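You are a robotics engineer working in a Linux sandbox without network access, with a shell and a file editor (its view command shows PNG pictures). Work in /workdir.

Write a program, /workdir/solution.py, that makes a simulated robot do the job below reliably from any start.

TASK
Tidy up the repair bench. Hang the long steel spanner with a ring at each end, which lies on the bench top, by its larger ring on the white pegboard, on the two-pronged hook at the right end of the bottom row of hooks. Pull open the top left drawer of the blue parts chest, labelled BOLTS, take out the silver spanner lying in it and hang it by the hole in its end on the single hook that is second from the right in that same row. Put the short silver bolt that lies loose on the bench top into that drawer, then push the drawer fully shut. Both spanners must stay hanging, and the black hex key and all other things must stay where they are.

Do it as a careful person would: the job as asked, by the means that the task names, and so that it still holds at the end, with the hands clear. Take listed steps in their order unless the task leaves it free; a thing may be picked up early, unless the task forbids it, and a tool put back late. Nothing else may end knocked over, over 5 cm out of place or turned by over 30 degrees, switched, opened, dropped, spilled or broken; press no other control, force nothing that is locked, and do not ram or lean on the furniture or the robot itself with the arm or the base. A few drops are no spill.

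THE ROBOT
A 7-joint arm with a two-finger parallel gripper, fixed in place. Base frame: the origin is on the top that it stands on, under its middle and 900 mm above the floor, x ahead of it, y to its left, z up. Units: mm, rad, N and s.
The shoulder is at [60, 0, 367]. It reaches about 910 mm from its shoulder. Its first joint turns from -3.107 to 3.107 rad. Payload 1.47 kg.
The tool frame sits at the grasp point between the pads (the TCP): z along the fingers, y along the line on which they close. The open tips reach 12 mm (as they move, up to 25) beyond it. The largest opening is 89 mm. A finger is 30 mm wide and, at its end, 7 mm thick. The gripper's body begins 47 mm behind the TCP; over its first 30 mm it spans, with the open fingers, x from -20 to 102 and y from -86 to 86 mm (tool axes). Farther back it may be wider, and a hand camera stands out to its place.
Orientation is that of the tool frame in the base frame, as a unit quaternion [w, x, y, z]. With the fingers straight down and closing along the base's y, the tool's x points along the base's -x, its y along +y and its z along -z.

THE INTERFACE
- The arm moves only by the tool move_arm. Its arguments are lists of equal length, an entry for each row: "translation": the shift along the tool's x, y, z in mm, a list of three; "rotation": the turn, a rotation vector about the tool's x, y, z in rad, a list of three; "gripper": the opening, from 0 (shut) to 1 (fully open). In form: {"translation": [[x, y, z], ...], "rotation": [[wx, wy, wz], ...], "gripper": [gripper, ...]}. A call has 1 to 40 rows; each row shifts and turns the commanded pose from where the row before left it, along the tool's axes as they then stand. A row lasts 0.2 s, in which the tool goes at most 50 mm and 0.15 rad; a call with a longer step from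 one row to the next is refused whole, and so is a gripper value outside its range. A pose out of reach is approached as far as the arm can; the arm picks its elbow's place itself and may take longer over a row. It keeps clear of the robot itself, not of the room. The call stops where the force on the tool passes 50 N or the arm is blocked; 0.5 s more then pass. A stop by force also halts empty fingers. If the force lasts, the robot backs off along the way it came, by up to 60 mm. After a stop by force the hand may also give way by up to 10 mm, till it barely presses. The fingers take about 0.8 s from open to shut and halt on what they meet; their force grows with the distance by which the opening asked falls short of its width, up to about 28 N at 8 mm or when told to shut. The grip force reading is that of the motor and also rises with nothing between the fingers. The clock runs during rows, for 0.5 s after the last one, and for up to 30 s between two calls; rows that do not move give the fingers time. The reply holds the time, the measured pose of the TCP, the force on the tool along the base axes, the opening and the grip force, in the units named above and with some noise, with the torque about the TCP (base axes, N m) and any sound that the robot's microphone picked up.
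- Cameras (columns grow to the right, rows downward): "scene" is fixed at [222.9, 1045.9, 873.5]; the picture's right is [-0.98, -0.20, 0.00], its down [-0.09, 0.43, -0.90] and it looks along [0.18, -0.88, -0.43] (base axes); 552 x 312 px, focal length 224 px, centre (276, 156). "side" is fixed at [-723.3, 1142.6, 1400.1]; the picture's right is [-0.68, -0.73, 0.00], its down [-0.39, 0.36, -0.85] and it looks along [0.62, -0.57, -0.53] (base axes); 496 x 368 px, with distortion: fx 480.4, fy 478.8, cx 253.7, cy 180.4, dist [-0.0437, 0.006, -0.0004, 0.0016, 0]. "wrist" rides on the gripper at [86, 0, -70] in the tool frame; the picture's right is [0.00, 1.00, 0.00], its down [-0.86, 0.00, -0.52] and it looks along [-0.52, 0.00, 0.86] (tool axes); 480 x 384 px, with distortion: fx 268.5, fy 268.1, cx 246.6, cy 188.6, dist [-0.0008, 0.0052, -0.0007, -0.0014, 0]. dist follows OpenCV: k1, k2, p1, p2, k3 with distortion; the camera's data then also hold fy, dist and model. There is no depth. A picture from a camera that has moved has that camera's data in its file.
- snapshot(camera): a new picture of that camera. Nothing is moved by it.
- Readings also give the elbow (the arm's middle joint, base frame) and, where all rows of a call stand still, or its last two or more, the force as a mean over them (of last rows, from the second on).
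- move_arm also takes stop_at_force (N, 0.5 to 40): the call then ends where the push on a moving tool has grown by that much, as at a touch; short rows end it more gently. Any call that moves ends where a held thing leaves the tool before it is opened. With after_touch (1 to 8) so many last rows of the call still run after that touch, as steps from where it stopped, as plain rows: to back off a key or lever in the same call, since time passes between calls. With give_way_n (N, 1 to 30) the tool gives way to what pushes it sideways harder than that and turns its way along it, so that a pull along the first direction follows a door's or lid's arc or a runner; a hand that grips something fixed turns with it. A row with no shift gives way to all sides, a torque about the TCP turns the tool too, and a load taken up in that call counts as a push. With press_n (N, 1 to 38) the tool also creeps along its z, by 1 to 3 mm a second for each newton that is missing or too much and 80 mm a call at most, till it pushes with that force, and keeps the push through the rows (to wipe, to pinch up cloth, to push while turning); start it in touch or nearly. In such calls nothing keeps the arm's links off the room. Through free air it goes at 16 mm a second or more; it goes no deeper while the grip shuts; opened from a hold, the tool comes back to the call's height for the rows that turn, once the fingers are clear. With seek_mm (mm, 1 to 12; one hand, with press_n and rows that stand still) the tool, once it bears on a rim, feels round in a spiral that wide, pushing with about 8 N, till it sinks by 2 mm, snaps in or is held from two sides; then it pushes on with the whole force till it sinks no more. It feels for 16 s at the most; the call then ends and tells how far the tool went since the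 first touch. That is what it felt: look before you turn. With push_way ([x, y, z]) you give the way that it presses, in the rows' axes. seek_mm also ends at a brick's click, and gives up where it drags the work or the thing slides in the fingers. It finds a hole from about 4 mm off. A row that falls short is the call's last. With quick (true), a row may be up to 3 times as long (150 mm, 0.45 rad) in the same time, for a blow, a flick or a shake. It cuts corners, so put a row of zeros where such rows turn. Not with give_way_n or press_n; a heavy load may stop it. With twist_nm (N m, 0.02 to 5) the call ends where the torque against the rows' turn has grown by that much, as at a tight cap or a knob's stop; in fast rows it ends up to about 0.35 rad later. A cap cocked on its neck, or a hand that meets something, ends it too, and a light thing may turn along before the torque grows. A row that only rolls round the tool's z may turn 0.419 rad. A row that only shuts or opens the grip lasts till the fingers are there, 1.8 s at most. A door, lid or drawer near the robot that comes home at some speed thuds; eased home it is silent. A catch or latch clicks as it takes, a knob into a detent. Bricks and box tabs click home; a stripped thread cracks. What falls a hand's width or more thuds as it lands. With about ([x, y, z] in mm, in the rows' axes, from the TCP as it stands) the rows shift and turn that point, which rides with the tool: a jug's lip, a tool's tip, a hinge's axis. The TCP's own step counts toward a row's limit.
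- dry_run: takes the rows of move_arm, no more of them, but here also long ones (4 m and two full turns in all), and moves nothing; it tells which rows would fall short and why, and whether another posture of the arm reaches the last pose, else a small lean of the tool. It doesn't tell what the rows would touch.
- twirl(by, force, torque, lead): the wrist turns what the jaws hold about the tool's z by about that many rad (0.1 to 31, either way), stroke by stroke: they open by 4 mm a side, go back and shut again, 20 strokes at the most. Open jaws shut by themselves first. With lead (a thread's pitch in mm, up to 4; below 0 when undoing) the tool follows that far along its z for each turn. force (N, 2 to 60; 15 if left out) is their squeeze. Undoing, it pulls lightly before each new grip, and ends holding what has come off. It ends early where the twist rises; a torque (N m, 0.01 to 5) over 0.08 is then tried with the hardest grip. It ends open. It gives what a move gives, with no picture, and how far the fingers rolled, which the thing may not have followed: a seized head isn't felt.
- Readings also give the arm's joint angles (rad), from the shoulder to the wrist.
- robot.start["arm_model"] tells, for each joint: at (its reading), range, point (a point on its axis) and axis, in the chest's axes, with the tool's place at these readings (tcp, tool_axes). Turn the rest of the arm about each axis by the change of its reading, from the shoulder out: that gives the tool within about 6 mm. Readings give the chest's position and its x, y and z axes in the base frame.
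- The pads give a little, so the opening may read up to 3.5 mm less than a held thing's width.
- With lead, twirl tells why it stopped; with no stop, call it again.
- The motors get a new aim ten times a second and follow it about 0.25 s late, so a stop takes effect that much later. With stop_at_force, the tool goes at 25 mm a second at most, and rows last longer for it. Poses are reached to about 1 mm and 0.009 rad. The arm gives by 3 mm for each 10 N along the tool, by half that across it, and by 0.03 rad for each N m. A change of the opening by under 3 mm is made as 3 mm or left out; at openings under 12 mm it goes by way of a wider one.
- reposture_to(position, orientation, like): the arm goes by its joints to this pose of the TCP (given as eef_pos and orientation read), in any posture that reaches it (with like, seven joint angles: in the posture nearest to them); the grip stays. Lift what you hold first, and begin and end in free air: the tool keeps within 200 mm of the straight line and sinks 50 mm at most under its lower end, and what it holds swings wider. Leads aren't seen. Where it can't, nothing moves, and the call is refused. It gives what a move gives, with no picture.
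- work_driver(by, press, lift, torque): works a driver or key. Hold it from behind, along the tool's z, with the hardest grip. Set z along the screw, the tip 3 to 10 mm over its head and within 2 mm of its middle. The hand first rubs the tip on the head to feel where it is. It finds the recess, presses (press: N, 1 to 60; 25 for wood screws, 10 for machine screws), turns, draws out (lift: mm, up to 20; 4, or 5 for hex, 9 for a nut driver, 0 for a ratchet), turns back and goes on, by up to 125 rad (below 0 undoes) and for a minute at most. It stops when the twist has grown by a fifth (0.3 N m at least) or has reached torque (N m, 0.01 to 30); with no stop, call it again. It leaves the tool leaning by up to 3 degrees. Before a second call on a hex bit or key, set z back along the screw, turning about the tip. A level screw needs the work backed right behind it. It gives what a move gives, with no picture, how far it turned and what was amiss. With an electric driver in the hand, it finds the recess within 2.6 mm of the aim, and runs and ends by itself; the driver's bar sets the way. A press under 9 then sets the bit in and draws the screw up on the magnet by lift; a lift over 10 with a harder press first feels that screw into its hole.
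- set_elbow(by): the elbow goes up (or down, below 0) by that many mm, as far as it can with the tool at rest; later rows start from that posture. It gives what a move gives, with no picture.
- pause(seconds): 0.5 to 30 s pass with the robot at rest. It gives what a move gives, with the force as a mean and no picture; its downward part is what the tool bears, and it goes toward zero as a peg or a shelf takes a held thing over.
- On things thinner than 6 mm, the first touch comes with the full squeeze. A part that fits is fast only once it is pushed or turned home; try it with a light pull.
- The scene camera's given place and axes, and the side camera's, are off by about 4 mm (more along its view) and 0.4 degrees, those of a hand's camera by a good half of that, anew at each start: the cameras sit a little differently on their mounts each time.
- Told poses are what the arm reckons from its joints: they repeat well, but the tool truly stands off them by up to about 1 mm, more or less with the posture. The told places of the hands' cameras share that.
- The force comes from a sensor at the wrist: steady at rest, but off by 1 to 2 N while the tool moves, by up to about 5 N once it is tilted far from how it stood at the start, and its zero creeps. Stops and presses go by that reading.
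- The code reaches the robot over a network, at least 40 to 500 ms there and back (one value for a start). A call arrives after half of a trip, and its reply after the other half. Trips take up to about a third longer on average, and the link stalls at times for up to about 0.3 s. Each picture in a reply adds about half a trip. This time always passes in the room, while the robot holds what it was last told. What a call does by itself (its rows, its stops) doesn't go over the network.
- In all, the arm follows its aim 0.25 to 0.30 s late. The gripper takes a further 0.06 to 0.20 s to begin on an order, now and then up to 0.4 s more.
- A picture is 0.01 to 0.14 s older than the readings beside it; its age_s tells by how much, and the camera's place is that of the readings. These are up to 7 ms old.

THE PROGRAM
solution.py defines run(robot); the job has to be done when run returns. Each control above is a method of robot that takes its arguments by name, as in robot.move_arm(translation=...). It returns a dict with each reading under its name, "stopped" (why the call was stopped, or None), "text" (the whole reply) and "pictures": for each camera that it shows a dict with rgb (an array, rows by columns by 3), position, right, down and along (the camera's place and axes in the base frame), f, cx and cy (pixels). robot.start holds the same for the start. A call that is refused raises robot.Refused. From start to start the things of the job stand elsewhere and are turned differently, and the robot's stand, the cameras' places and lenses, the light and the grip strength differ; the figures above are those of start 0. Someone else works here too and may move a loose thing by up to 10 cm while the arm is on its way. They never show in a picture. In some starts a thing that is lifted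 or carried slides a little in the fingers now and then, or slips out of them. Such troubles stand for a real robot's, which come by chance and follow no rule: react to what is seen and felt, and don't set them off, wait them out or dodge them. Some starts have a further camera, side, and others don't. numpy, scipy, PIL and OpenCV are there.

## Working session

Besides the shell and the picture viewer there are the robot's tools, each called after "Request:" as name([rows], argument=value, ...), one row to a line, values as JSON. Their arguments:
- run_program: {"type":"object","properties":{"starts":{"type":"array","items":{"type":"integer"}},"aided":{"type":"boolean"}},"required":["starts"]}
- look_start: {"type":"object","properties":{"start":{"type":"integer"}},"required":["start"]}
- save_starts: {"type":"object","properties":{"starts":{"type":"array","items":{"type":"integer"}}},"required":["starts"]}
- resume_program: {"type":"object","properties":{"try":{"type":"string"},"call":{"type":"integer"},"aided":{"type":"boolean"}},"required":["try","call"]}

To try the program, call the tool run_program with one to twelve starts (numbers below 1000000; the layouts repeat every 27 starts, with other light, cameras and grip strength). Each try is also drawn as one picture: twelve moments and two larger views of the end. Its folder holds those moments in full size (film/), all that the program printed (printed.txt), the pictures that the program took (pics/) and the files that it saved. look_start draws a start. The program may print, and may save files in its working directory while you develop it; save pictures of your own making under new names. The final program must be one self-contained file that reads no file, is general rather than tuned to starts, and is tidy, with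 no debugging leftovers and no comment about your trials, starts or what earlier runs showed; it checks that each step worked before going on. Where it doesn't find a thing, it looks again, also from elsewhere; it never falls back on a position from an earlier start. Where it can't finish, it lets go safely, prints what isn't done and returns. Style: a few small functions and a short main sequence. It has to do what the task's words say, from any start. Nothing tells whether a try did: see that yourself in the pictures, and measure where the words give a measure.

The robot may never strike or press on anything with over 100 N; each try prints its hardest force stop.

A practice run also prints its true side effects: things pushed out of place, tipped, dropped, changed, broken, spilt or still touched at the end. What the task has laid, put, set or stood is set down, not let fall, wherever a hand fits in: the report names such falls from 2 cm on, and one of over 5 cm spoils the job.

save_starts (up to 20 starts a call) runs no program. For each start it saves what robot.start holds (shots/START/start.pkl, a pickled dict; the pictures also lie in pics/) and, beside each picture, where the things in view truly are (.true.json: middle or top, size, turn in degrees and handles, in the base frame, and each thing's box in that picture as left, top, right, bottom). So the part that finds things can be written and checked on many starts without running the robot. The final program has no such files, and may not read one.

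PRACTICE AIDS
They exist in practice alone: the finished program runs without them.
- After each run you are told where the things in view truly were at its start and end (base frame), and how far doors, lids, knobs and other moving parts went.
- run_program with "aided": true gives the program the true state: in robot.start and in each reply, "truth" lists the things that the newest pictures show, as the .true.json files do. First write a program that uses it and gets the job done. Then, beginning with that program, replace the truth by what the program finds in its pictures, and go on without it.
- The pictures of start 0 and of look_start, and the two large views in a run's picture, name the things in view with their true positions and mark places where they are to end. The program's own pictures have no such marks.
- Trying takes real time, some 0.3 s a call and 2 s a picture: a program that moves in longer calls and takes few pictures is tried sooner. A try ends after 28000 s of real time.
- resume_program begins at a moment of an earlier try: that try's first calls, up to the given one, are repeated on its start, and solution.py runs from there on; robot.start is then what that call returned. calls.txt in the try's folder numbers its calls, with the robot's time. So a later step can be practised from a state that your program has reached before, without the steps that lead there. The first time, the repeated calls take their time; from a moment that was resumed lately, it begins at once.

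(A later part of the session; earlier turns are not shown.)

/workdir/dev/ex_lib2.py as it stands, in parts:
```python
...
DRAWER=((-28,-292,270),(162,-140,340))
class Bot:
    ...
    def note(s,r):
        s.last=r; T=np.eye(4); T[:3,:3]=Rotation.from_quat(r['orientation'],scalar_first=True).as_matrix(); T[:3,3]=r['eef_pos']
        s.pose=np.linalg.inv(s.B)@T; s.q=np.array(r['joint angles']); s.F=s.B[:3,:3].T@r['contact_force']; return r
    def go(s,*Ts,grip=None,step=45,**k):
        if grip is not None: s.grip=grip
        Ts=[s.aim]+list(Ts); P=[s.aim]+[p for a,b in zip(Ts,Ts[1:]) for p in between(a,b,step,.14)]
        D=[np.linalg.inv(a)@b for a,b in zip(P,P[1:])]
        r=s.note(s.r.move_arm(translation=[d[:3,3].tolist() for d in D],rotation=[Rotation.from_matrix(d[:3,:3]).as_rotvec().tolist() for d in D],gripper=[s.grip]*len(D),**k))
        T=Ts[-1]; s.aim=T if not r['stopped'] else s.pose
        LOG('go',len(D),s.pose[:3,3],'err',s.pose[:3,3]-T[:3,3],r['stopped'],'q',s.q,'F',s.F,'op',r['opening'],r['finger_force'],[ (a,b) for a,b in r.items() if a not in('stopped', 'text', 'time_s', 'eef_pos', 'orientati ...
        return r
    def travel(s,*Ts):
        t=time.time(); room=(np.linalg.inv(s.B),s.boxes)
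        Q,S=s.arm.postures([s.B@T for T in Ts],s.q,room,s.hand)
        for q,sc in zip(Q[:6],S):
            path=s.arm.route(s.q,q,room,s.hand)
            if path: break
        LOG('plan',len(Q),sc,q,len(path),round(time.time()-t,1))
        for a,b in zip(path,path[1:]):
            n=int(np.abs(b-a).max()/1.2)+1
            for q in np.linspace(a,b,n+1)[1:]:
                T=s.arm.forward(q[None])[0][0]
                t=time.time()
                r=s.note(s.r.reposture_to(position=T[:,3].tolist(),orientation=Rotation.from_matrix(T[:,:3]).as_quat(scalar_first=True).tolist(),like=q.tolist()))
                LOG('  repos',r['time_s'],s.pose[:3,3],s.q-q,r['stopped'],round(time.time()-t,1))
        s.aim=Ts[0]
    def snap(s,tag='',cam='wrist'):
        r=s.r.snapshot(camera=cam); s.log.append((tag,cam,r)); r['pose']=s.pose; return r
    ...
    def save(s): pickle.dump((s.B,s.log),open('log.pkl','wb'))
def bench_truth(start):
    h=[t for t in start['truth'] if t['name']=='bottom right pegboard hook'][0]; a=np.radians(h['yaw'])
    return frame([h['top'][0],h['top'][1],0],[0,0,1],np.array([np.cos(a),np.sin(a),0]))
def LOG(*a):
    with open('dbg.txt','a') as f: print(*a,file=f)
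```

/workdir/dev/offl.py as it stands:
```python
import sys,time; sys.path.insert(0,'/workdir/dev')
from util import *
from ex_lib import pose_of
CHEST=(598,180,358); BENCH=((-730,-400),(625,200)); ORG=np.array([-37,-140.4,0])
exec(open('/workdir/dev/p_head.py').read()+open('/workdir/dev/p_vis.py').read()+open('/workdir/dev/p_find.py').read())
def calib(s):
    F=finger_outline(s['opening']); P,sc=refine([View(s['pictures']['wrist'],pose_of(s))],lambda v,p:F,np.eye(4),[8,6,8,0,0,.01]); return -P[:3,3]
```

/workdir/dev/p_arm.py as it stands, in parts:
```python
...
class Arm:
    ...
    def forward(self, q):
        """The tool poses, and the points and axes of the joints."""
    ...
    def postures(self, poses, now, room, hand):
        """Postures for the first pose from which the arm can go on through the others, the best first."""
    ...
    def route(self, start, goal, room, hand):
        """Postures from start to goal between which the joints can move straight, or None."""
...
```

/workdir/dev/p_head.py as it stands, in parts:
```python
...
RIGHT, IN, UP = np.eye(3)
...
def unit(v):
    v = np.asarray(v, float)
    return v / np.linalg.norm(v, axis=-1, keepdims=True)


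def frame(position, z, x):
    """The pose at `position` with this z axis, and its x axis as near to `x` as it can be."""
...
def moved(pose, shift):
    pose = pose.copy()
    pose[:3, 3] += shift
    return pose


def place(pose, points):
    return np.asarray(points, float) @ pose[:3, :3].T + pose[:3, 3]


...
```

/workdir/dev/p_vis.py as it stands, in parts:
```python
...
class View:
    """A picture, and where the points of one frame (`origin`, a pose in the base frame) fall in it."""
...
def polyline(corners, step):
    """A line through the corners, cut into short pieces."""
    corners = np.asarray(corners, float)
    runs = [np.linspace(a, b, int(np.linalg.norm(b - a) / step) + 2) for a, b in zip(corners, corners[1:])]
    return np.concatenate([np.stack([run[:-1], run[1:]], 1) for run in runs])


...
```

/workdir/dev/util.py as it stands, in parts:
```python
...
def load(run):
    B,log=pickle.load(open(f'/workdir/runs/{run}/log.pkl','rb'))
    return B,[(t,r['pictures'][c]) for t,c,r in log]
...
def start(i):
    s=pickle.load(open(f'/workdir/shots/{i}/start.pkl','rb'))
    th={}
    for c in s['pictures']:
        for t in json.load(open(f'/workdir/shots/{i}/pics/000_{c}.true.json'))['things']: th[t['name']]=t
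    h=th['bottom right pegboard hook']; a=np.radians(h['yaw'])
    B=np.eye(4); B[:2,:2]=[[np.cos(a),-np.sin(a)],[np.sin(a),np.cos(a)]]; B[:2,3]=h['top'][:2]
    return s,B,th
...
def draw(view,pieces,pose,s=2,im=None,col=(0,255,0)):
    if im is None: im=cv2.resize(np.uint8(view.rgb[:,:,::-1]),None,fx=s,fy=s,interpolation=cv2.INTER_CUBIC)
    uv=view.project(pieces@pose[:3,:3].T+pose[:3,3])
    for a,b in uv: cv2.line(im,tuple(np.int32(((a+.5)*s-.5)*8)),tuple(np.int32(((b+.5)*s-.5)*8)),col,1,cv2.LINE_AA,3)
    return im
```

View /workdir/v/a.png

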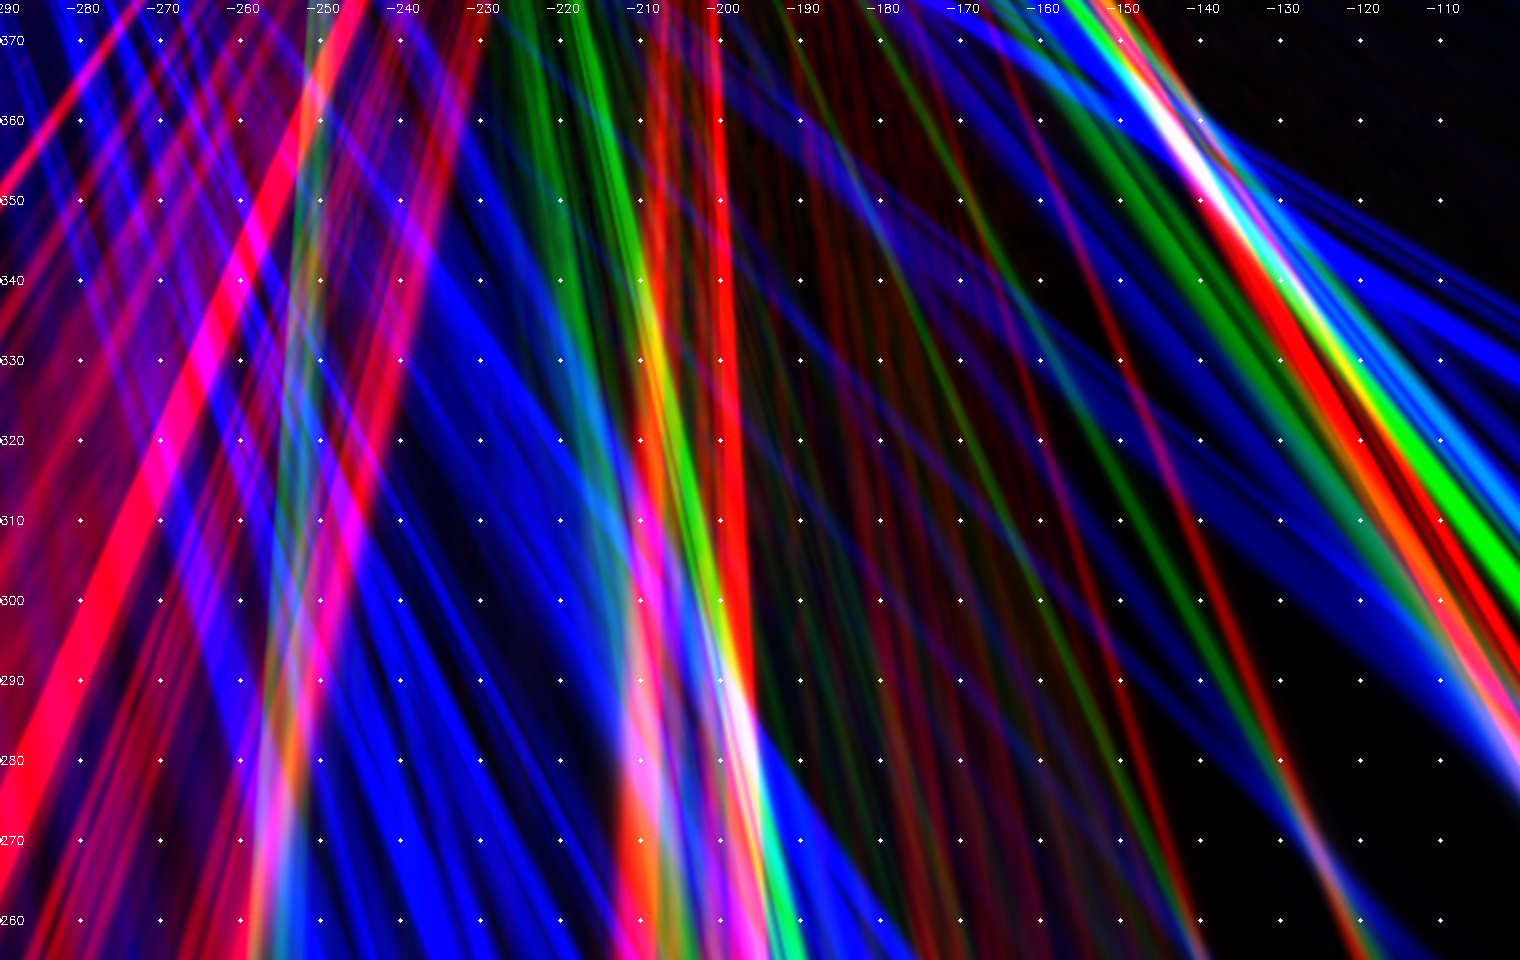

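```bash
cd /workdir && python - <<'E'
exec(open('/workdir/dev/offl.py').read())
B,log=pickle.load(open('/workdir/runs/004_start1/log.pkl','rb'))
s,_,_=start(1); sh=calib(s)
V=[View(r['pictures']['wrist'],B,(B@r['pose'])[:3,:3]@sh) for t,c,r in log[:11]]
ims=[]
for k in (0,1,6,7,8,10):
    v=V[k]; off=117 if k>5 else 0
    im=None
    for z,col in ((330,(0,255,0)),(340,(0,0,255)),(276,(255,0,0))):
        P=polyline([(-25,-100,z),(-25,-137-off,z),(159,-137-off,z),(159,-100,z)],4)[::3]
        im=draw(v,P,np.eye(4),1.5,im,col)
    ims.append(im[:420])
cv2.imwrite('/workdir/v/a.png',np.vstack([np.hstack(ims[i:i+2]) for i in (0,2,4)]))
E
```

```text
(no output)
```

View /workdir/v/a.png

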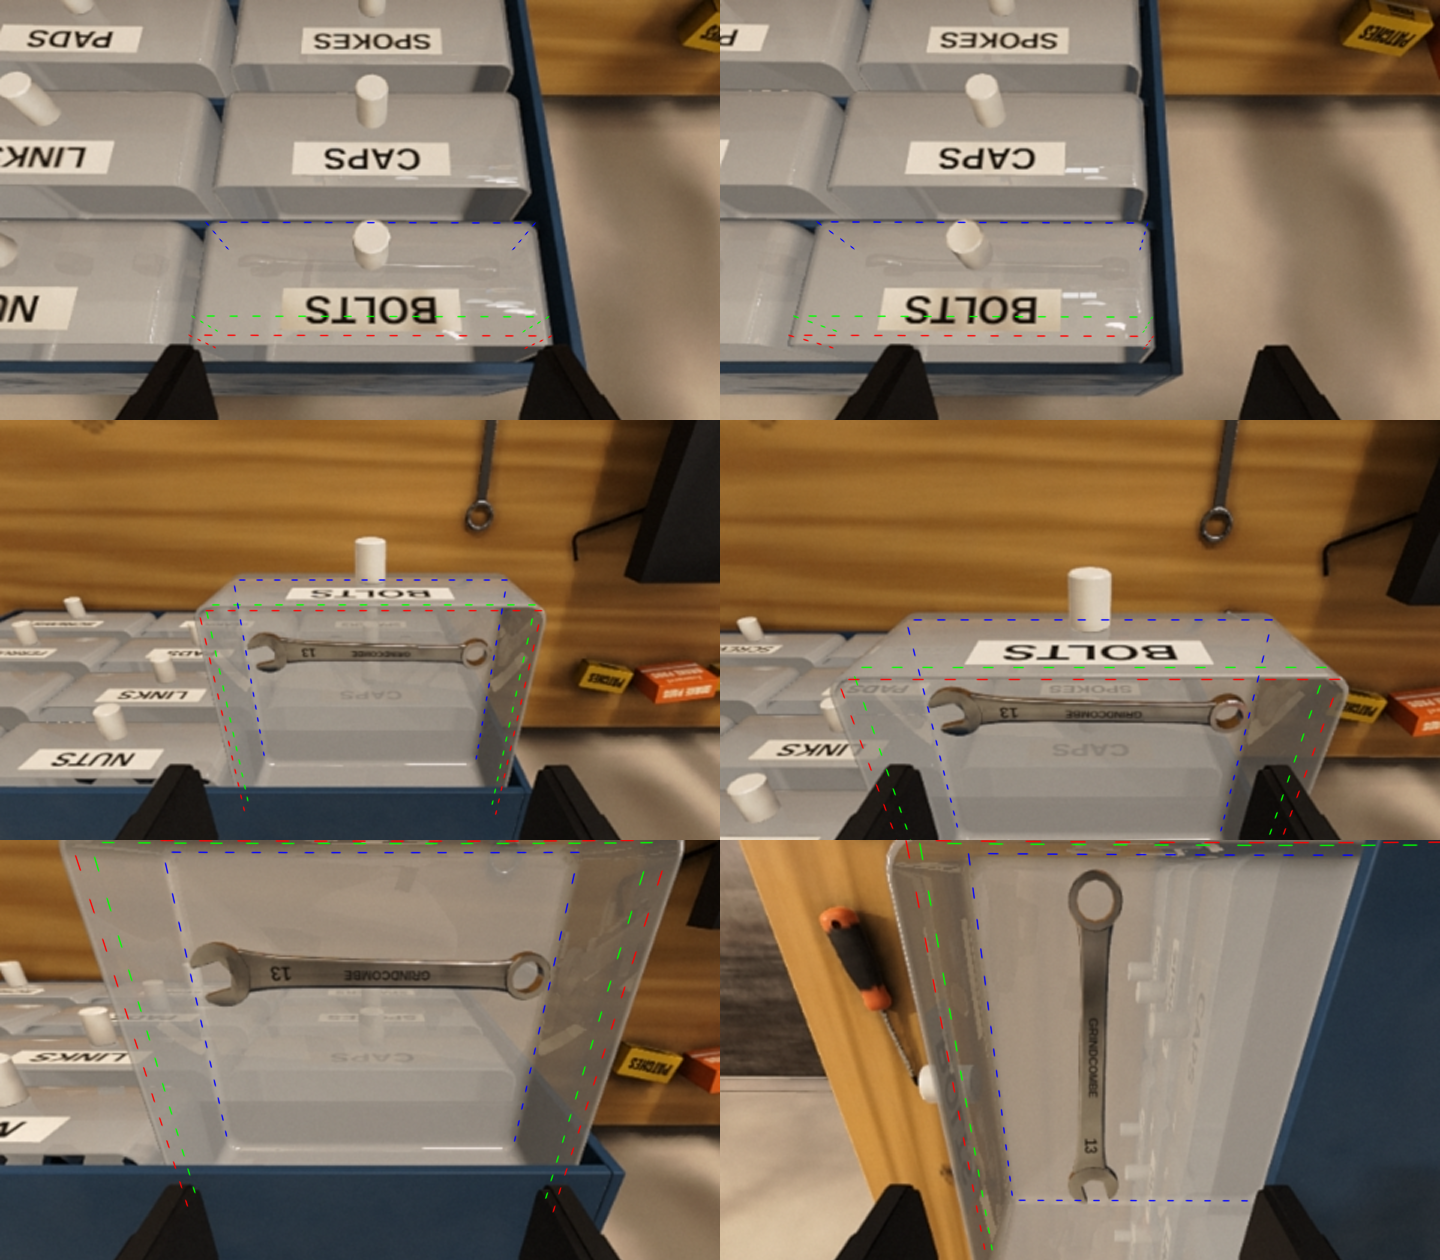

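```bash
cd /workdir && python - <<'E'
import re
s=open('dev/ex_lib2.py').read()
a=s.index('    def travel'); b=s.index('    def snap')
s=s[:a]+'''    def travel(s,*Ts,alts=None):
        room=(np.linalg.inv(s.B),s.boxes)
        for attempt in range(5):
            opts=[]
            for k,TT in enumerate(alts or [Ts]):
                Q,S=s.arm.postures([s.B@T for T in TT],s.q,room,s.hand)
                opts+=[(sc,k,q) for q,sc in zip(Q[:4],S)]
            opts.sort(key=lambda o:-o[0])
            for sc,k,q in opts:
                path=s.arm.route(s.q,q,room,s.hand)
                if path: break
            LOG('plan',len(opts),sc,q,len(path))
            try:
              for a,b in zip(path,path[1:]):
                n=int(np.abs(b-a).max()/1.2)+1
                for q in np.linspace(a,b,n+1)[1:]:
                    T=s.arm.forward(q[None])[0][0]
                    r=s.note(s.r.reposture_to(position=T[:,3].tolist(),orientation=Rotation.from_matrix(T[:,:3]).as_quat(scalar_first=True).tolist(),like=q.tolist()))
                    LOG('  repos',r['time_s'],s.pose[:3,3],s.q-q,r['stopped'])
            except s.r.Refused as e:
                LOG('REFUSED',e,s.q,q,T[:,3]); continue
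            s.aim=(alts or [Ts])[k][0]; return
'''+s[b:]
open('dev/ex_lib2.py','w').write(s)
E
cat > dev/ex4.py <<'E'
def looks(p,d,tilt=20):
    out=[]; t=np.radians(tilt)
    for a in np.radians(np.arange(0,360,45)):
        h=np.array([np.cos(a),np.sin(a),0]); T=frame((0,0,0),-UP*np.cos(t)+h*np.sin(t),h)
        T[:3,3]=p-T[:3,:3]@(np.array([86,0,-70])+d*unit([-.38,0,.92])); out.append([T])
    return out
def run(robot):
    b=Bot(robot,bench_truth(robot.start)); Bi=np.linalg.inv(b.B)
    try:
        if b.aim[1,3]>-200: b.go(moved(b.aim,(-200-b.aim[1,3])*IN))
        b.travel(alts=looks(np.array([-150,-290,0.]),480)); r=b.snap('survey')
        t=[t for t in robot.start['truth']+r['truth'] if t['name']=='axle bolt'][-1]; p=place(Bi,t['centre'])
        b.travel(alts=looks(p,190,10)); b.snap('bolt')
        b.travel(alts=looks(np.array([-68,-342,0.]),240,15)); b.snap('ring')
        a=np.radians(40); z=np.array([0,np.sin(a),-np.cos(a)])
        K=frame([67,-165,298]-8*z,z,-IN)
        V=moved(K,-100*z)
        b.travel(V,K,moved(K,-120*IN),moved(V,-120*IN)); r=b.snap('knob')
        b.go(moved(K,-30*z),grip=.5)
        b.go(K,step=15,stop_at_force=8)
        b.go(K,grip=0)
        b.go(moved(K,-110*IN),step=15); f=b.F
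        b.go(moved(K,-135*IN),step=5,stop_at_force=10); o=b.pose[1,3]-K[1,3]
        b.go(b.aim,grip=.5); b.go(moved(b.aim,-70*z))
        b.boxes.append(DRAWER)
        V=frame([67,-150,440],-UP,-IN)
        b.go(moved(b.aim,90*UP),V,grip=1); r=b.snap('in')
        t=[t for t in r['truth'] if t['name']=='spanner'][0]
        print('F',f,'open',o,'spanner',place(Bi,t['centre']),t['yaw']-np.degrees(np.arctan2(b.B[1,0],b.B[0,0])))
    finally: b.save()
E
cat dev/p_head.py dev/p_arm.py dev/ex_lib2.py dev/ex4.py > solution.py
```

```text
(no output)
```

Request:
run_program(starts=[2,4,5,9], aided=true)

```text
start 2: the program ran to its end; ended at 37 s after 21 calls; force stops 0; side effects: none; picture: runs/007_start2/film.png
truly, at the start (base frame, mm): 19 mm ring spanner middle [339.0, -368.0, 3.0], turned -45.0 degrees; bottom right pegboard hook top [629.0, -175.0, 723.0], turned -45.0 degrees; bolts drawer middle [633.0, -265.0, 297.0], slid to 0.0 (shut 0.0, open 120.0); bottom third pegboard hook top [454.0, 10.0, 723.0], turned -45.0 degrees; axle bolt middle [260.0, -364.0, 9.0], turned -11.0 degrees; brake pads box middle [431.0, 35.0, 558.0], turned -45.0 degrees; inner tube box middle [515.0, -50.0, 588.0], turned -45.0 degrees; 10 mm ring spanner middle [292.0, 171.0, 662.0], turned -45.0 degrees; patches box middle [233.0, 233.0, 541.0], turned -45.0 degrees; 15 mm ring spanner middle [508.0, -44.0, 848.0], turned -45.0 degrees; 17 mm ring spanner middle [234.0, 220.0, 842.0], turned -45.0 degrees; 13 mm ring spanner middle [634.0, -170.0, 854.0], turned -45.0 degrees
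truly, at the end (base frame, mm): 19 mm ring spanner middle [339.0, -368.0, 3.0], turned -45.0 degrees; bottom right pegboard hook top [629.0, -175.0, 723.0], turned -45.0 degrees; bolts drawer middle [548.0, -350.0, 297.0], slid to 120.0 (shut 0.0, open 120.0); spanner middle [567.0, -337.0, 284.0], turned 161.0 degrees; bottom third pegboard hook top [454.0, 10.0, 723.0], turned -45.0 degrees; axle bolt middle [260.0, -364.0, 9.0], turned -11.0 degrees; bolts drawer top [534.0, -364.0, 278.0], turned -45.0 degrees; caps drawer middle [633.0, -265.0, 207.0], slid to 0.0 (shut 0.0, open 120.0); axle nut middle [750.0, -424.0, 284.0], turned 46.0 degrees; nuts drawer middle [771.0, -403.0, 297.0], slid to 0.0 (shut 0.0, open 120.0); axle nut middle [785.0, -460.0, 284.0], turned 31.0 degrees; links drawer middle [771.0, -403.0, 207.0], slid to 0.0 (shut 0.0, open 120.0); inner tube box middle [515.0, -50.0, 588.0], turned -45.0 degrees; spokes drawer middle [633.0, -265.0, 117.0], slid to 0.0 (shut 0.0, open 120.0); pads drawer middle [771.0, -403.0, 117.0], slid to 0.0 (shut 0.0, open 120.0); brake pads box middle [431.0, 35.0, 558.0], turned -45.0 degrees
truly, parts that move: bolts drawer slides from 0 (shut) to 120 (open) mm: 0 at the start, 0 to 120 on the way, 120 at the end; caps drawer slides from 0 (shut) to 120 (open) mm: 0 at the start, 0 to 0 on the way, 0 at the end; spokes drawer slides from 0 (shut) to 120 (open) mm: 0 at the start, 0 to 0 on the way, 0 at the end; nuts drawer slides from 0 (shut) to 120 (open) mm: 0 at the start, 0 to 0 on the way, 0 at the end; spacers drawer slides from 0 (shut) to 120 (open) mm: 0 at the start, 0 to 0 on the way, 0 at the end; pads drawer slides from 0 (shut) to 120 (open) mm: 0 at the start, 0 to 0 on the way, 0 at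 the end; links drawer slides from 0 (shut) to 120 (open) mm: 0 at the start, 0 to 0 on the way, 0 at the end; bearings drawer slides from 0 (shut) to 120 (open) mm: 0 at the start, 0 to 0 on the way, 0 at the end
F [-2.62  1.48  1.1 ] open -119.91290076522947 spanner [  70.71 -158.39  284.  ] 206.0

start 4: the program ran to its end; ended at 33 s after 21 calls; force stops 0; side effects: none; picture: runs/007_start4/film.png
truly, at the start (base frame, mm): 19 mm ring spanner middle [268.0, -156.0, 3.0], turned -45.0 degrees; bottom right pegboard hook top [558.0, 37.0, 723.0], turned -45.0 degrees; bolts drawer middle [562.0, -53.0, 297.0], slid to 0.0 (shut 0.0, open 120.0); bottom third pegboard hook top [383.0, 222.0, 723.0], turned -45.0 degrees; axle bolt middle [149.0, -173.0, 9.0], turned 177.0 degrees; inner tube box middle [445.0, 162.0, 588.0], turned -45.0 degrees; brake pads box middle [360.0, 247.0, 558.0], turned -45.0 degrees; 13 mm ring spanner middle [563.0, 42.0, 854.0], turned -45.0 degrees; 15 mm ring spanner middle [437.0, 168.0, 848.0], turned -45.0 degrees; caps drawer middle [562.0, -53.0, 207.0], slid to 0.0 (shut 0.0, open 120.0); nuts drawer middle [700.0, -191.0, 297.0], slid to 0.0 (shut 0.0, open 120.0)
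truly, at the end (base frame, mm): 19 mm ring spanner middle [268.0, -156.0, 3.0], turned -45.0 degrees; bottom right pegboard hook top [558.0, 37.0, 723.0], turned -45.0 degrees; bolts drawer middle [477.0, -138.0, 297.0], slid to 120.0 (shut 0.0, open 120.0); spanner middle [484.0, -139.0, 284.0], turned 79.0 degrees; bottom third pegboard hook top [383.0, 222.0, 723.0], turned -45.0 degrees; axle bolt middle [149.0, -173.0, 9.0], turned 177.0 degrees; bolts drawer top [463.0, -152.0, 278.0], turned -45.0 degrees; caps drawer middle [562.0, -53.0, 207.0], slid to 0.0 (shut 0.0, open 120.0); axle nut middle [679.0, -212.0, 284.0], turned 46.0 degrees; nuts drawer middle [700.0, -191.0, 297.0], slid to 0.0 (shut 0.0, open 120.0); axle nut middle [714.0, -247.0, 284.0], turned 31.0 degrees; links drawer middle [700.0, -191.0, 207.0], slid to 0.0 (shut 0.0, open 120.0); inner tube box middle [445.0, 162.0, 588.0], turned -45.0 degrees; spokes drawer middle [562.0, -53.0, 117.0], slid to 0.0 (shut 0.0, open 120.0); pads drawer middle [700.0, -191.0, 117.0], slid to 0.0 (shut 0.0, open 120.0); brake pads box middle [360.0, 247.0, 558.0], turned -45.0 degrees
truly, parts that move: bolts drawer slides from 0 (shut) to 120 (open) mm: 0 at the start, 0 to 120 on the way, 120 at the end; caps drawer slides from 0 (shut) to 120 (open) mm: 0 at the start, 0 to 0 on the way, 0 at the end; nuts drawer slides from 0 (shut) to 120 (open) mm: 0 at the start, 0 to 0 on the way, 0 at the end; spokes drawer slides from 0 (shut) to 120 (open) mm: 0 at the start, 0 to 0 on the way, 0 at the end; spacers drawer slides from 0 (shut) to 120 (open) mm: 0 at the start, 0 to 0 on the way, 0 at the end; pads drawer slides from 0 (shut) to 120 (open) mm: 0 at the start, 0 to 0 on the way, 0 at the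 end; links drawer slides from 0 (shut) to 120 (open) mm: 0 at the start, 0 to 0 on the way, 0 at the end; bearings drawer slides from 0 (shut) to 120 (open) mm: 0 at the start, 0 to 0 on the way, 0 at the end
F [0.42 1.98 1.3 ] open -120.47858619017867 spanner [  72.12 -176.78  284.  ] 124.0

start 5: the program ran to its end; ended at 30 s after 20 calls; force stops 0; side effects: none; picture: runs/007_start5/film.png
truly, at the start (base frame, mm): 19 mm ring spanner middle [339.0, 298.0, 3.0], turned -135.0 degrees; bottom right pegboard hook top [532.0, 8.0, 723.0], turned -135.0 degrees; bolts drawer middle [442.0, 4.0, 297.0], slid to 0.0 (shut 0.0, open 120.0); bottom third pegboard hook top [717.0, 182.0, 723.0], turned -135.0 degrees; axle bolt middle [367.0, 472.0, 9.0], turned -53.0 degrees; nuts drawer middle [304.0, -134.0, 297.0], slid to 0.0 (shut 0.0, open 120.0); 13 mm ring spanner middle [537.0, 3.0, 854.0], turned -135.0 degrees; inner tube box middle [657.0, 121.0, 588.0], turned -135.0 degrees; links drawer middle [304.0, -134.0, 207.0], slid to 0.0 (shut 0.0, open 120.0); caps drawer middle [442.0, 4.0, 207.0], slid to 0.0 (shut 0.0, open 120.0); washers drawer middle [166.0, -272.0, 297.0], slid to 0.0 (shut 0.0, open 120.0)
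truly, at the end (base frame, mm): 19 mm ring spanner middle [339.0, 298.0, 3.0], turned -135.0 degrees; bottom right pegboard hook top [532.0, 8.0, 723.0], turned -135.0 degrees; bolts drawer middle [357.0, 88.0, 297.0], slid to 120.0 (shut 0.0, open 120.0); spanner middle [339.0, 105.0, 284.0], turned -135.0 degrees; bottom third pegboard hook top [717.0, 182.0, 723.0], turned -135.0 degrees; axle bolt middle [367.0, 472.0, 9.0], turned -53.0 degrees; bolts drawer top [343.0, 103.0, 278.0], turned -135.0 degrees; caps drawer middle [442.0, 4.0, 207.0], slid to 0.0 (shut 0.0, open 120.0); axle nut middle [283.0, -113.0, 284.0], turned -44.0 degrees; nuts drawer middle [304.0, -134.0, 297.0], slid to 0.0 (shut 0.0, open 120.0); axle nut middle [247.0, -148.0, 284.0], turned -59.0 degrees; links drawer middle [304.0, -134.0, 207.0], slid to 0.0 (shut 0.0, open 120.0); inner tube box middle [657.0, 121.0, 588.0], turned -135.0 degrees; spokes drawer middle [442.0, 4.0, 117.0], slid to 0.0 (shut 0.0, open 120.0); pads drawer middle [304.0, -134.0, 117.0], slid to 0.0 (shut 0.0, open 120.0); brake pads box middle [742.0, 206.0, 558.0], turned -135.0 degrees
truly, parts that move: bolts drawer slides from 0 (shut) to 120 (open) mm: 0 at the start, 0 to 120 on the way, 120 at the end; nuts drawer slides from 0 (shut) to 120 (open) mm: 0 at the start, 0 to 0 on the way, 0 at the end; links drawer slides from 0 (shut) to 120 (open) mm: 0 at the start, 0 to 0 on the way, 0 at the end; caps drawer slides from 0 (shut) to 120 (open) mm: 0 at the start, 0 to 0 on the way, 0 at the end; washers drawer slides from 0 (shut) to 120 (open) mm: 0 at the start, 0 to 0 on the way, 0 at the end; spokes drawer slides from 0 (shut) to 120 (open) mm: 0 at the start, 0 to 0 on the way, 0 at the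 end; spacers drawer slides from 0 (shut) to 120 (open) mm: 0 at the start, 0 to 0 on the way, 0 at the end; pads drawer slides from 0 (shut) to 120 (open) mm: 0 at the start, 0 to 0 on the way, 0 at the end
F [-2.97  1.27 -0.3 ] open -120.26645415582274 spanner [  67.88 -205.06  284.  ] 0.0

start 9: the program ran to its end; ended at 39 s after 24 calls; force stops 0; side effects: none; picture: runs/007_start9/film.png
truly, at the start (base frame, mm): 19 mm ring spanner middle [79.0, -300.0, 3.0], turned -90.0 degrees; bottom right pegboard hook top [421.0, -368.0, 723.0], turned -90.0 degrees; bolts drawer middle [360.0, -435.0, 297.0], slid to 0.0 (shut 0.0, open 120.0); bottom third pegboard hook top [428.0, -114.0, 723.0], turned -90.0 degrees; axle bolt middle [230.0, -197.0, 9.0], turned -70.0 degrees; 10 mm ring spanner middle [428.0, 114.0, 662.0], turned -90.0 degrees; brake pads box middle [429.0, -80.0, 558.0], turned -90.0 degrees; patches box middle [429.0, 200.0, 541.0], turned -90.0 degrees; inner tube box middle [429.0, -200.0, 588.0], turned -90.0 degrees; 17 mm ring spanner middle [421.0, 190.0, 842.0], turned -90.0 degrees; 15 mm ring spanner middle [428.0, -191.0, 848.0], turned -90.0 degrees
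truly, at the end (base frame, mm): 19 mm ring spanner middle [79.0, -300.0, 3.0], turned -90.0 degrees; bottom right pegboard hook top [421.0, -368.0, 723.0], turned -90.0 degrees; bolts drawer middle [240.0, -435.0, 297.0], slid to 120.0 (shut 0.0, open 120.0); spanner middle [264.0, -438.0, 284.0], turned -84.0 degrees; bottom third pegboard hook top [428.0, -114.0, 723.0], turned -90.0 degrees; axle bolt middle [230.0, -197.0, 9.0], turned -70.0 degrees; bolts drawer top [220.0, -435.0, 278.0], turned -90.0 degrees; axle nut middle [330.0, -580.0, 284.0], turned -10.0 degrees; caps drawer middle [360.0, -435.0, 207.0], slid to 0.0 (shut 0.0, open 120.0); axle nut middle [330.0, -630.0, 284.0], turned 1.0 degrees; nuts drawer middle [360.0, -630.0, 297.0], slid to 0.0 (shut 0.0, open 120.0); axle nut middle [330.0, -680.0, 284.0], turned -14.0 degrees; links drawer middle [360.0, -630.0, 207.0], slid to 0.0 (shut 0.0, open 120.0); inner tube box middle [429.0, -200.0, 588.0], turned -90.0 degrees; spokes drawer middle [360.0, -435.0, 117.0], slid to 0.0 (shut 0.0, open 120.0); pads drawer middle [360.0, -630.0, 117.0], slid to 0.0 (shut 0.0, open 120.0)
truly, parts that move: bolts drawer slides from 0 (shut) to 120 (open) mm: 0 at the start, 0 to 120 on the way, 120 at the end; caps drawer slides from 0 (shut) to 120 (open) mm: 0 at the start, 0 to 0 on the way, 0 at the end; spokes drawer slides from 0 (shut) to 120 (open) mm: 0 at the start, 0 to 0 on the way, 0 at the end; nuts drawer slides from 0 (shut) to 120 (open) mm: 0 at the start, 0 to 0 on the way, 0 at the end; spacers drawer slides from 0 (shut) to 120 (open) mm: 0 at the start, 0 to 0 on the way, 0 at the end; pads drawer slides from 0 (shut) to 120 (open) mm: 0 at the start, 0 to 0 on the way, 0 at the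 end; bearings drawer slides from 0 (shut) to 120 (open) mm: 0 at the start, 0 to 0 on the way, 0 at the end; links drawer slides from 0 (shut) to 120 (open) mm: 0 at the start, 0 to 0 on the way, 0 at the end
F [0.8 3.9 0.4] open -120.35769912250768 spanner [  70. -157.  284.] 6.0
```

```bash
cd /workdir; grep -h REFUSED runs/007*/dbg.txt; grep -c repos runs/007*/dbg.txt
```

```text
runs/007_start2/dbg.txt:7
runs/007_start4/dbg.txt:7
runs/007_start5/dbg.txt:6
runs/007_start9/dbg.txt:10
```

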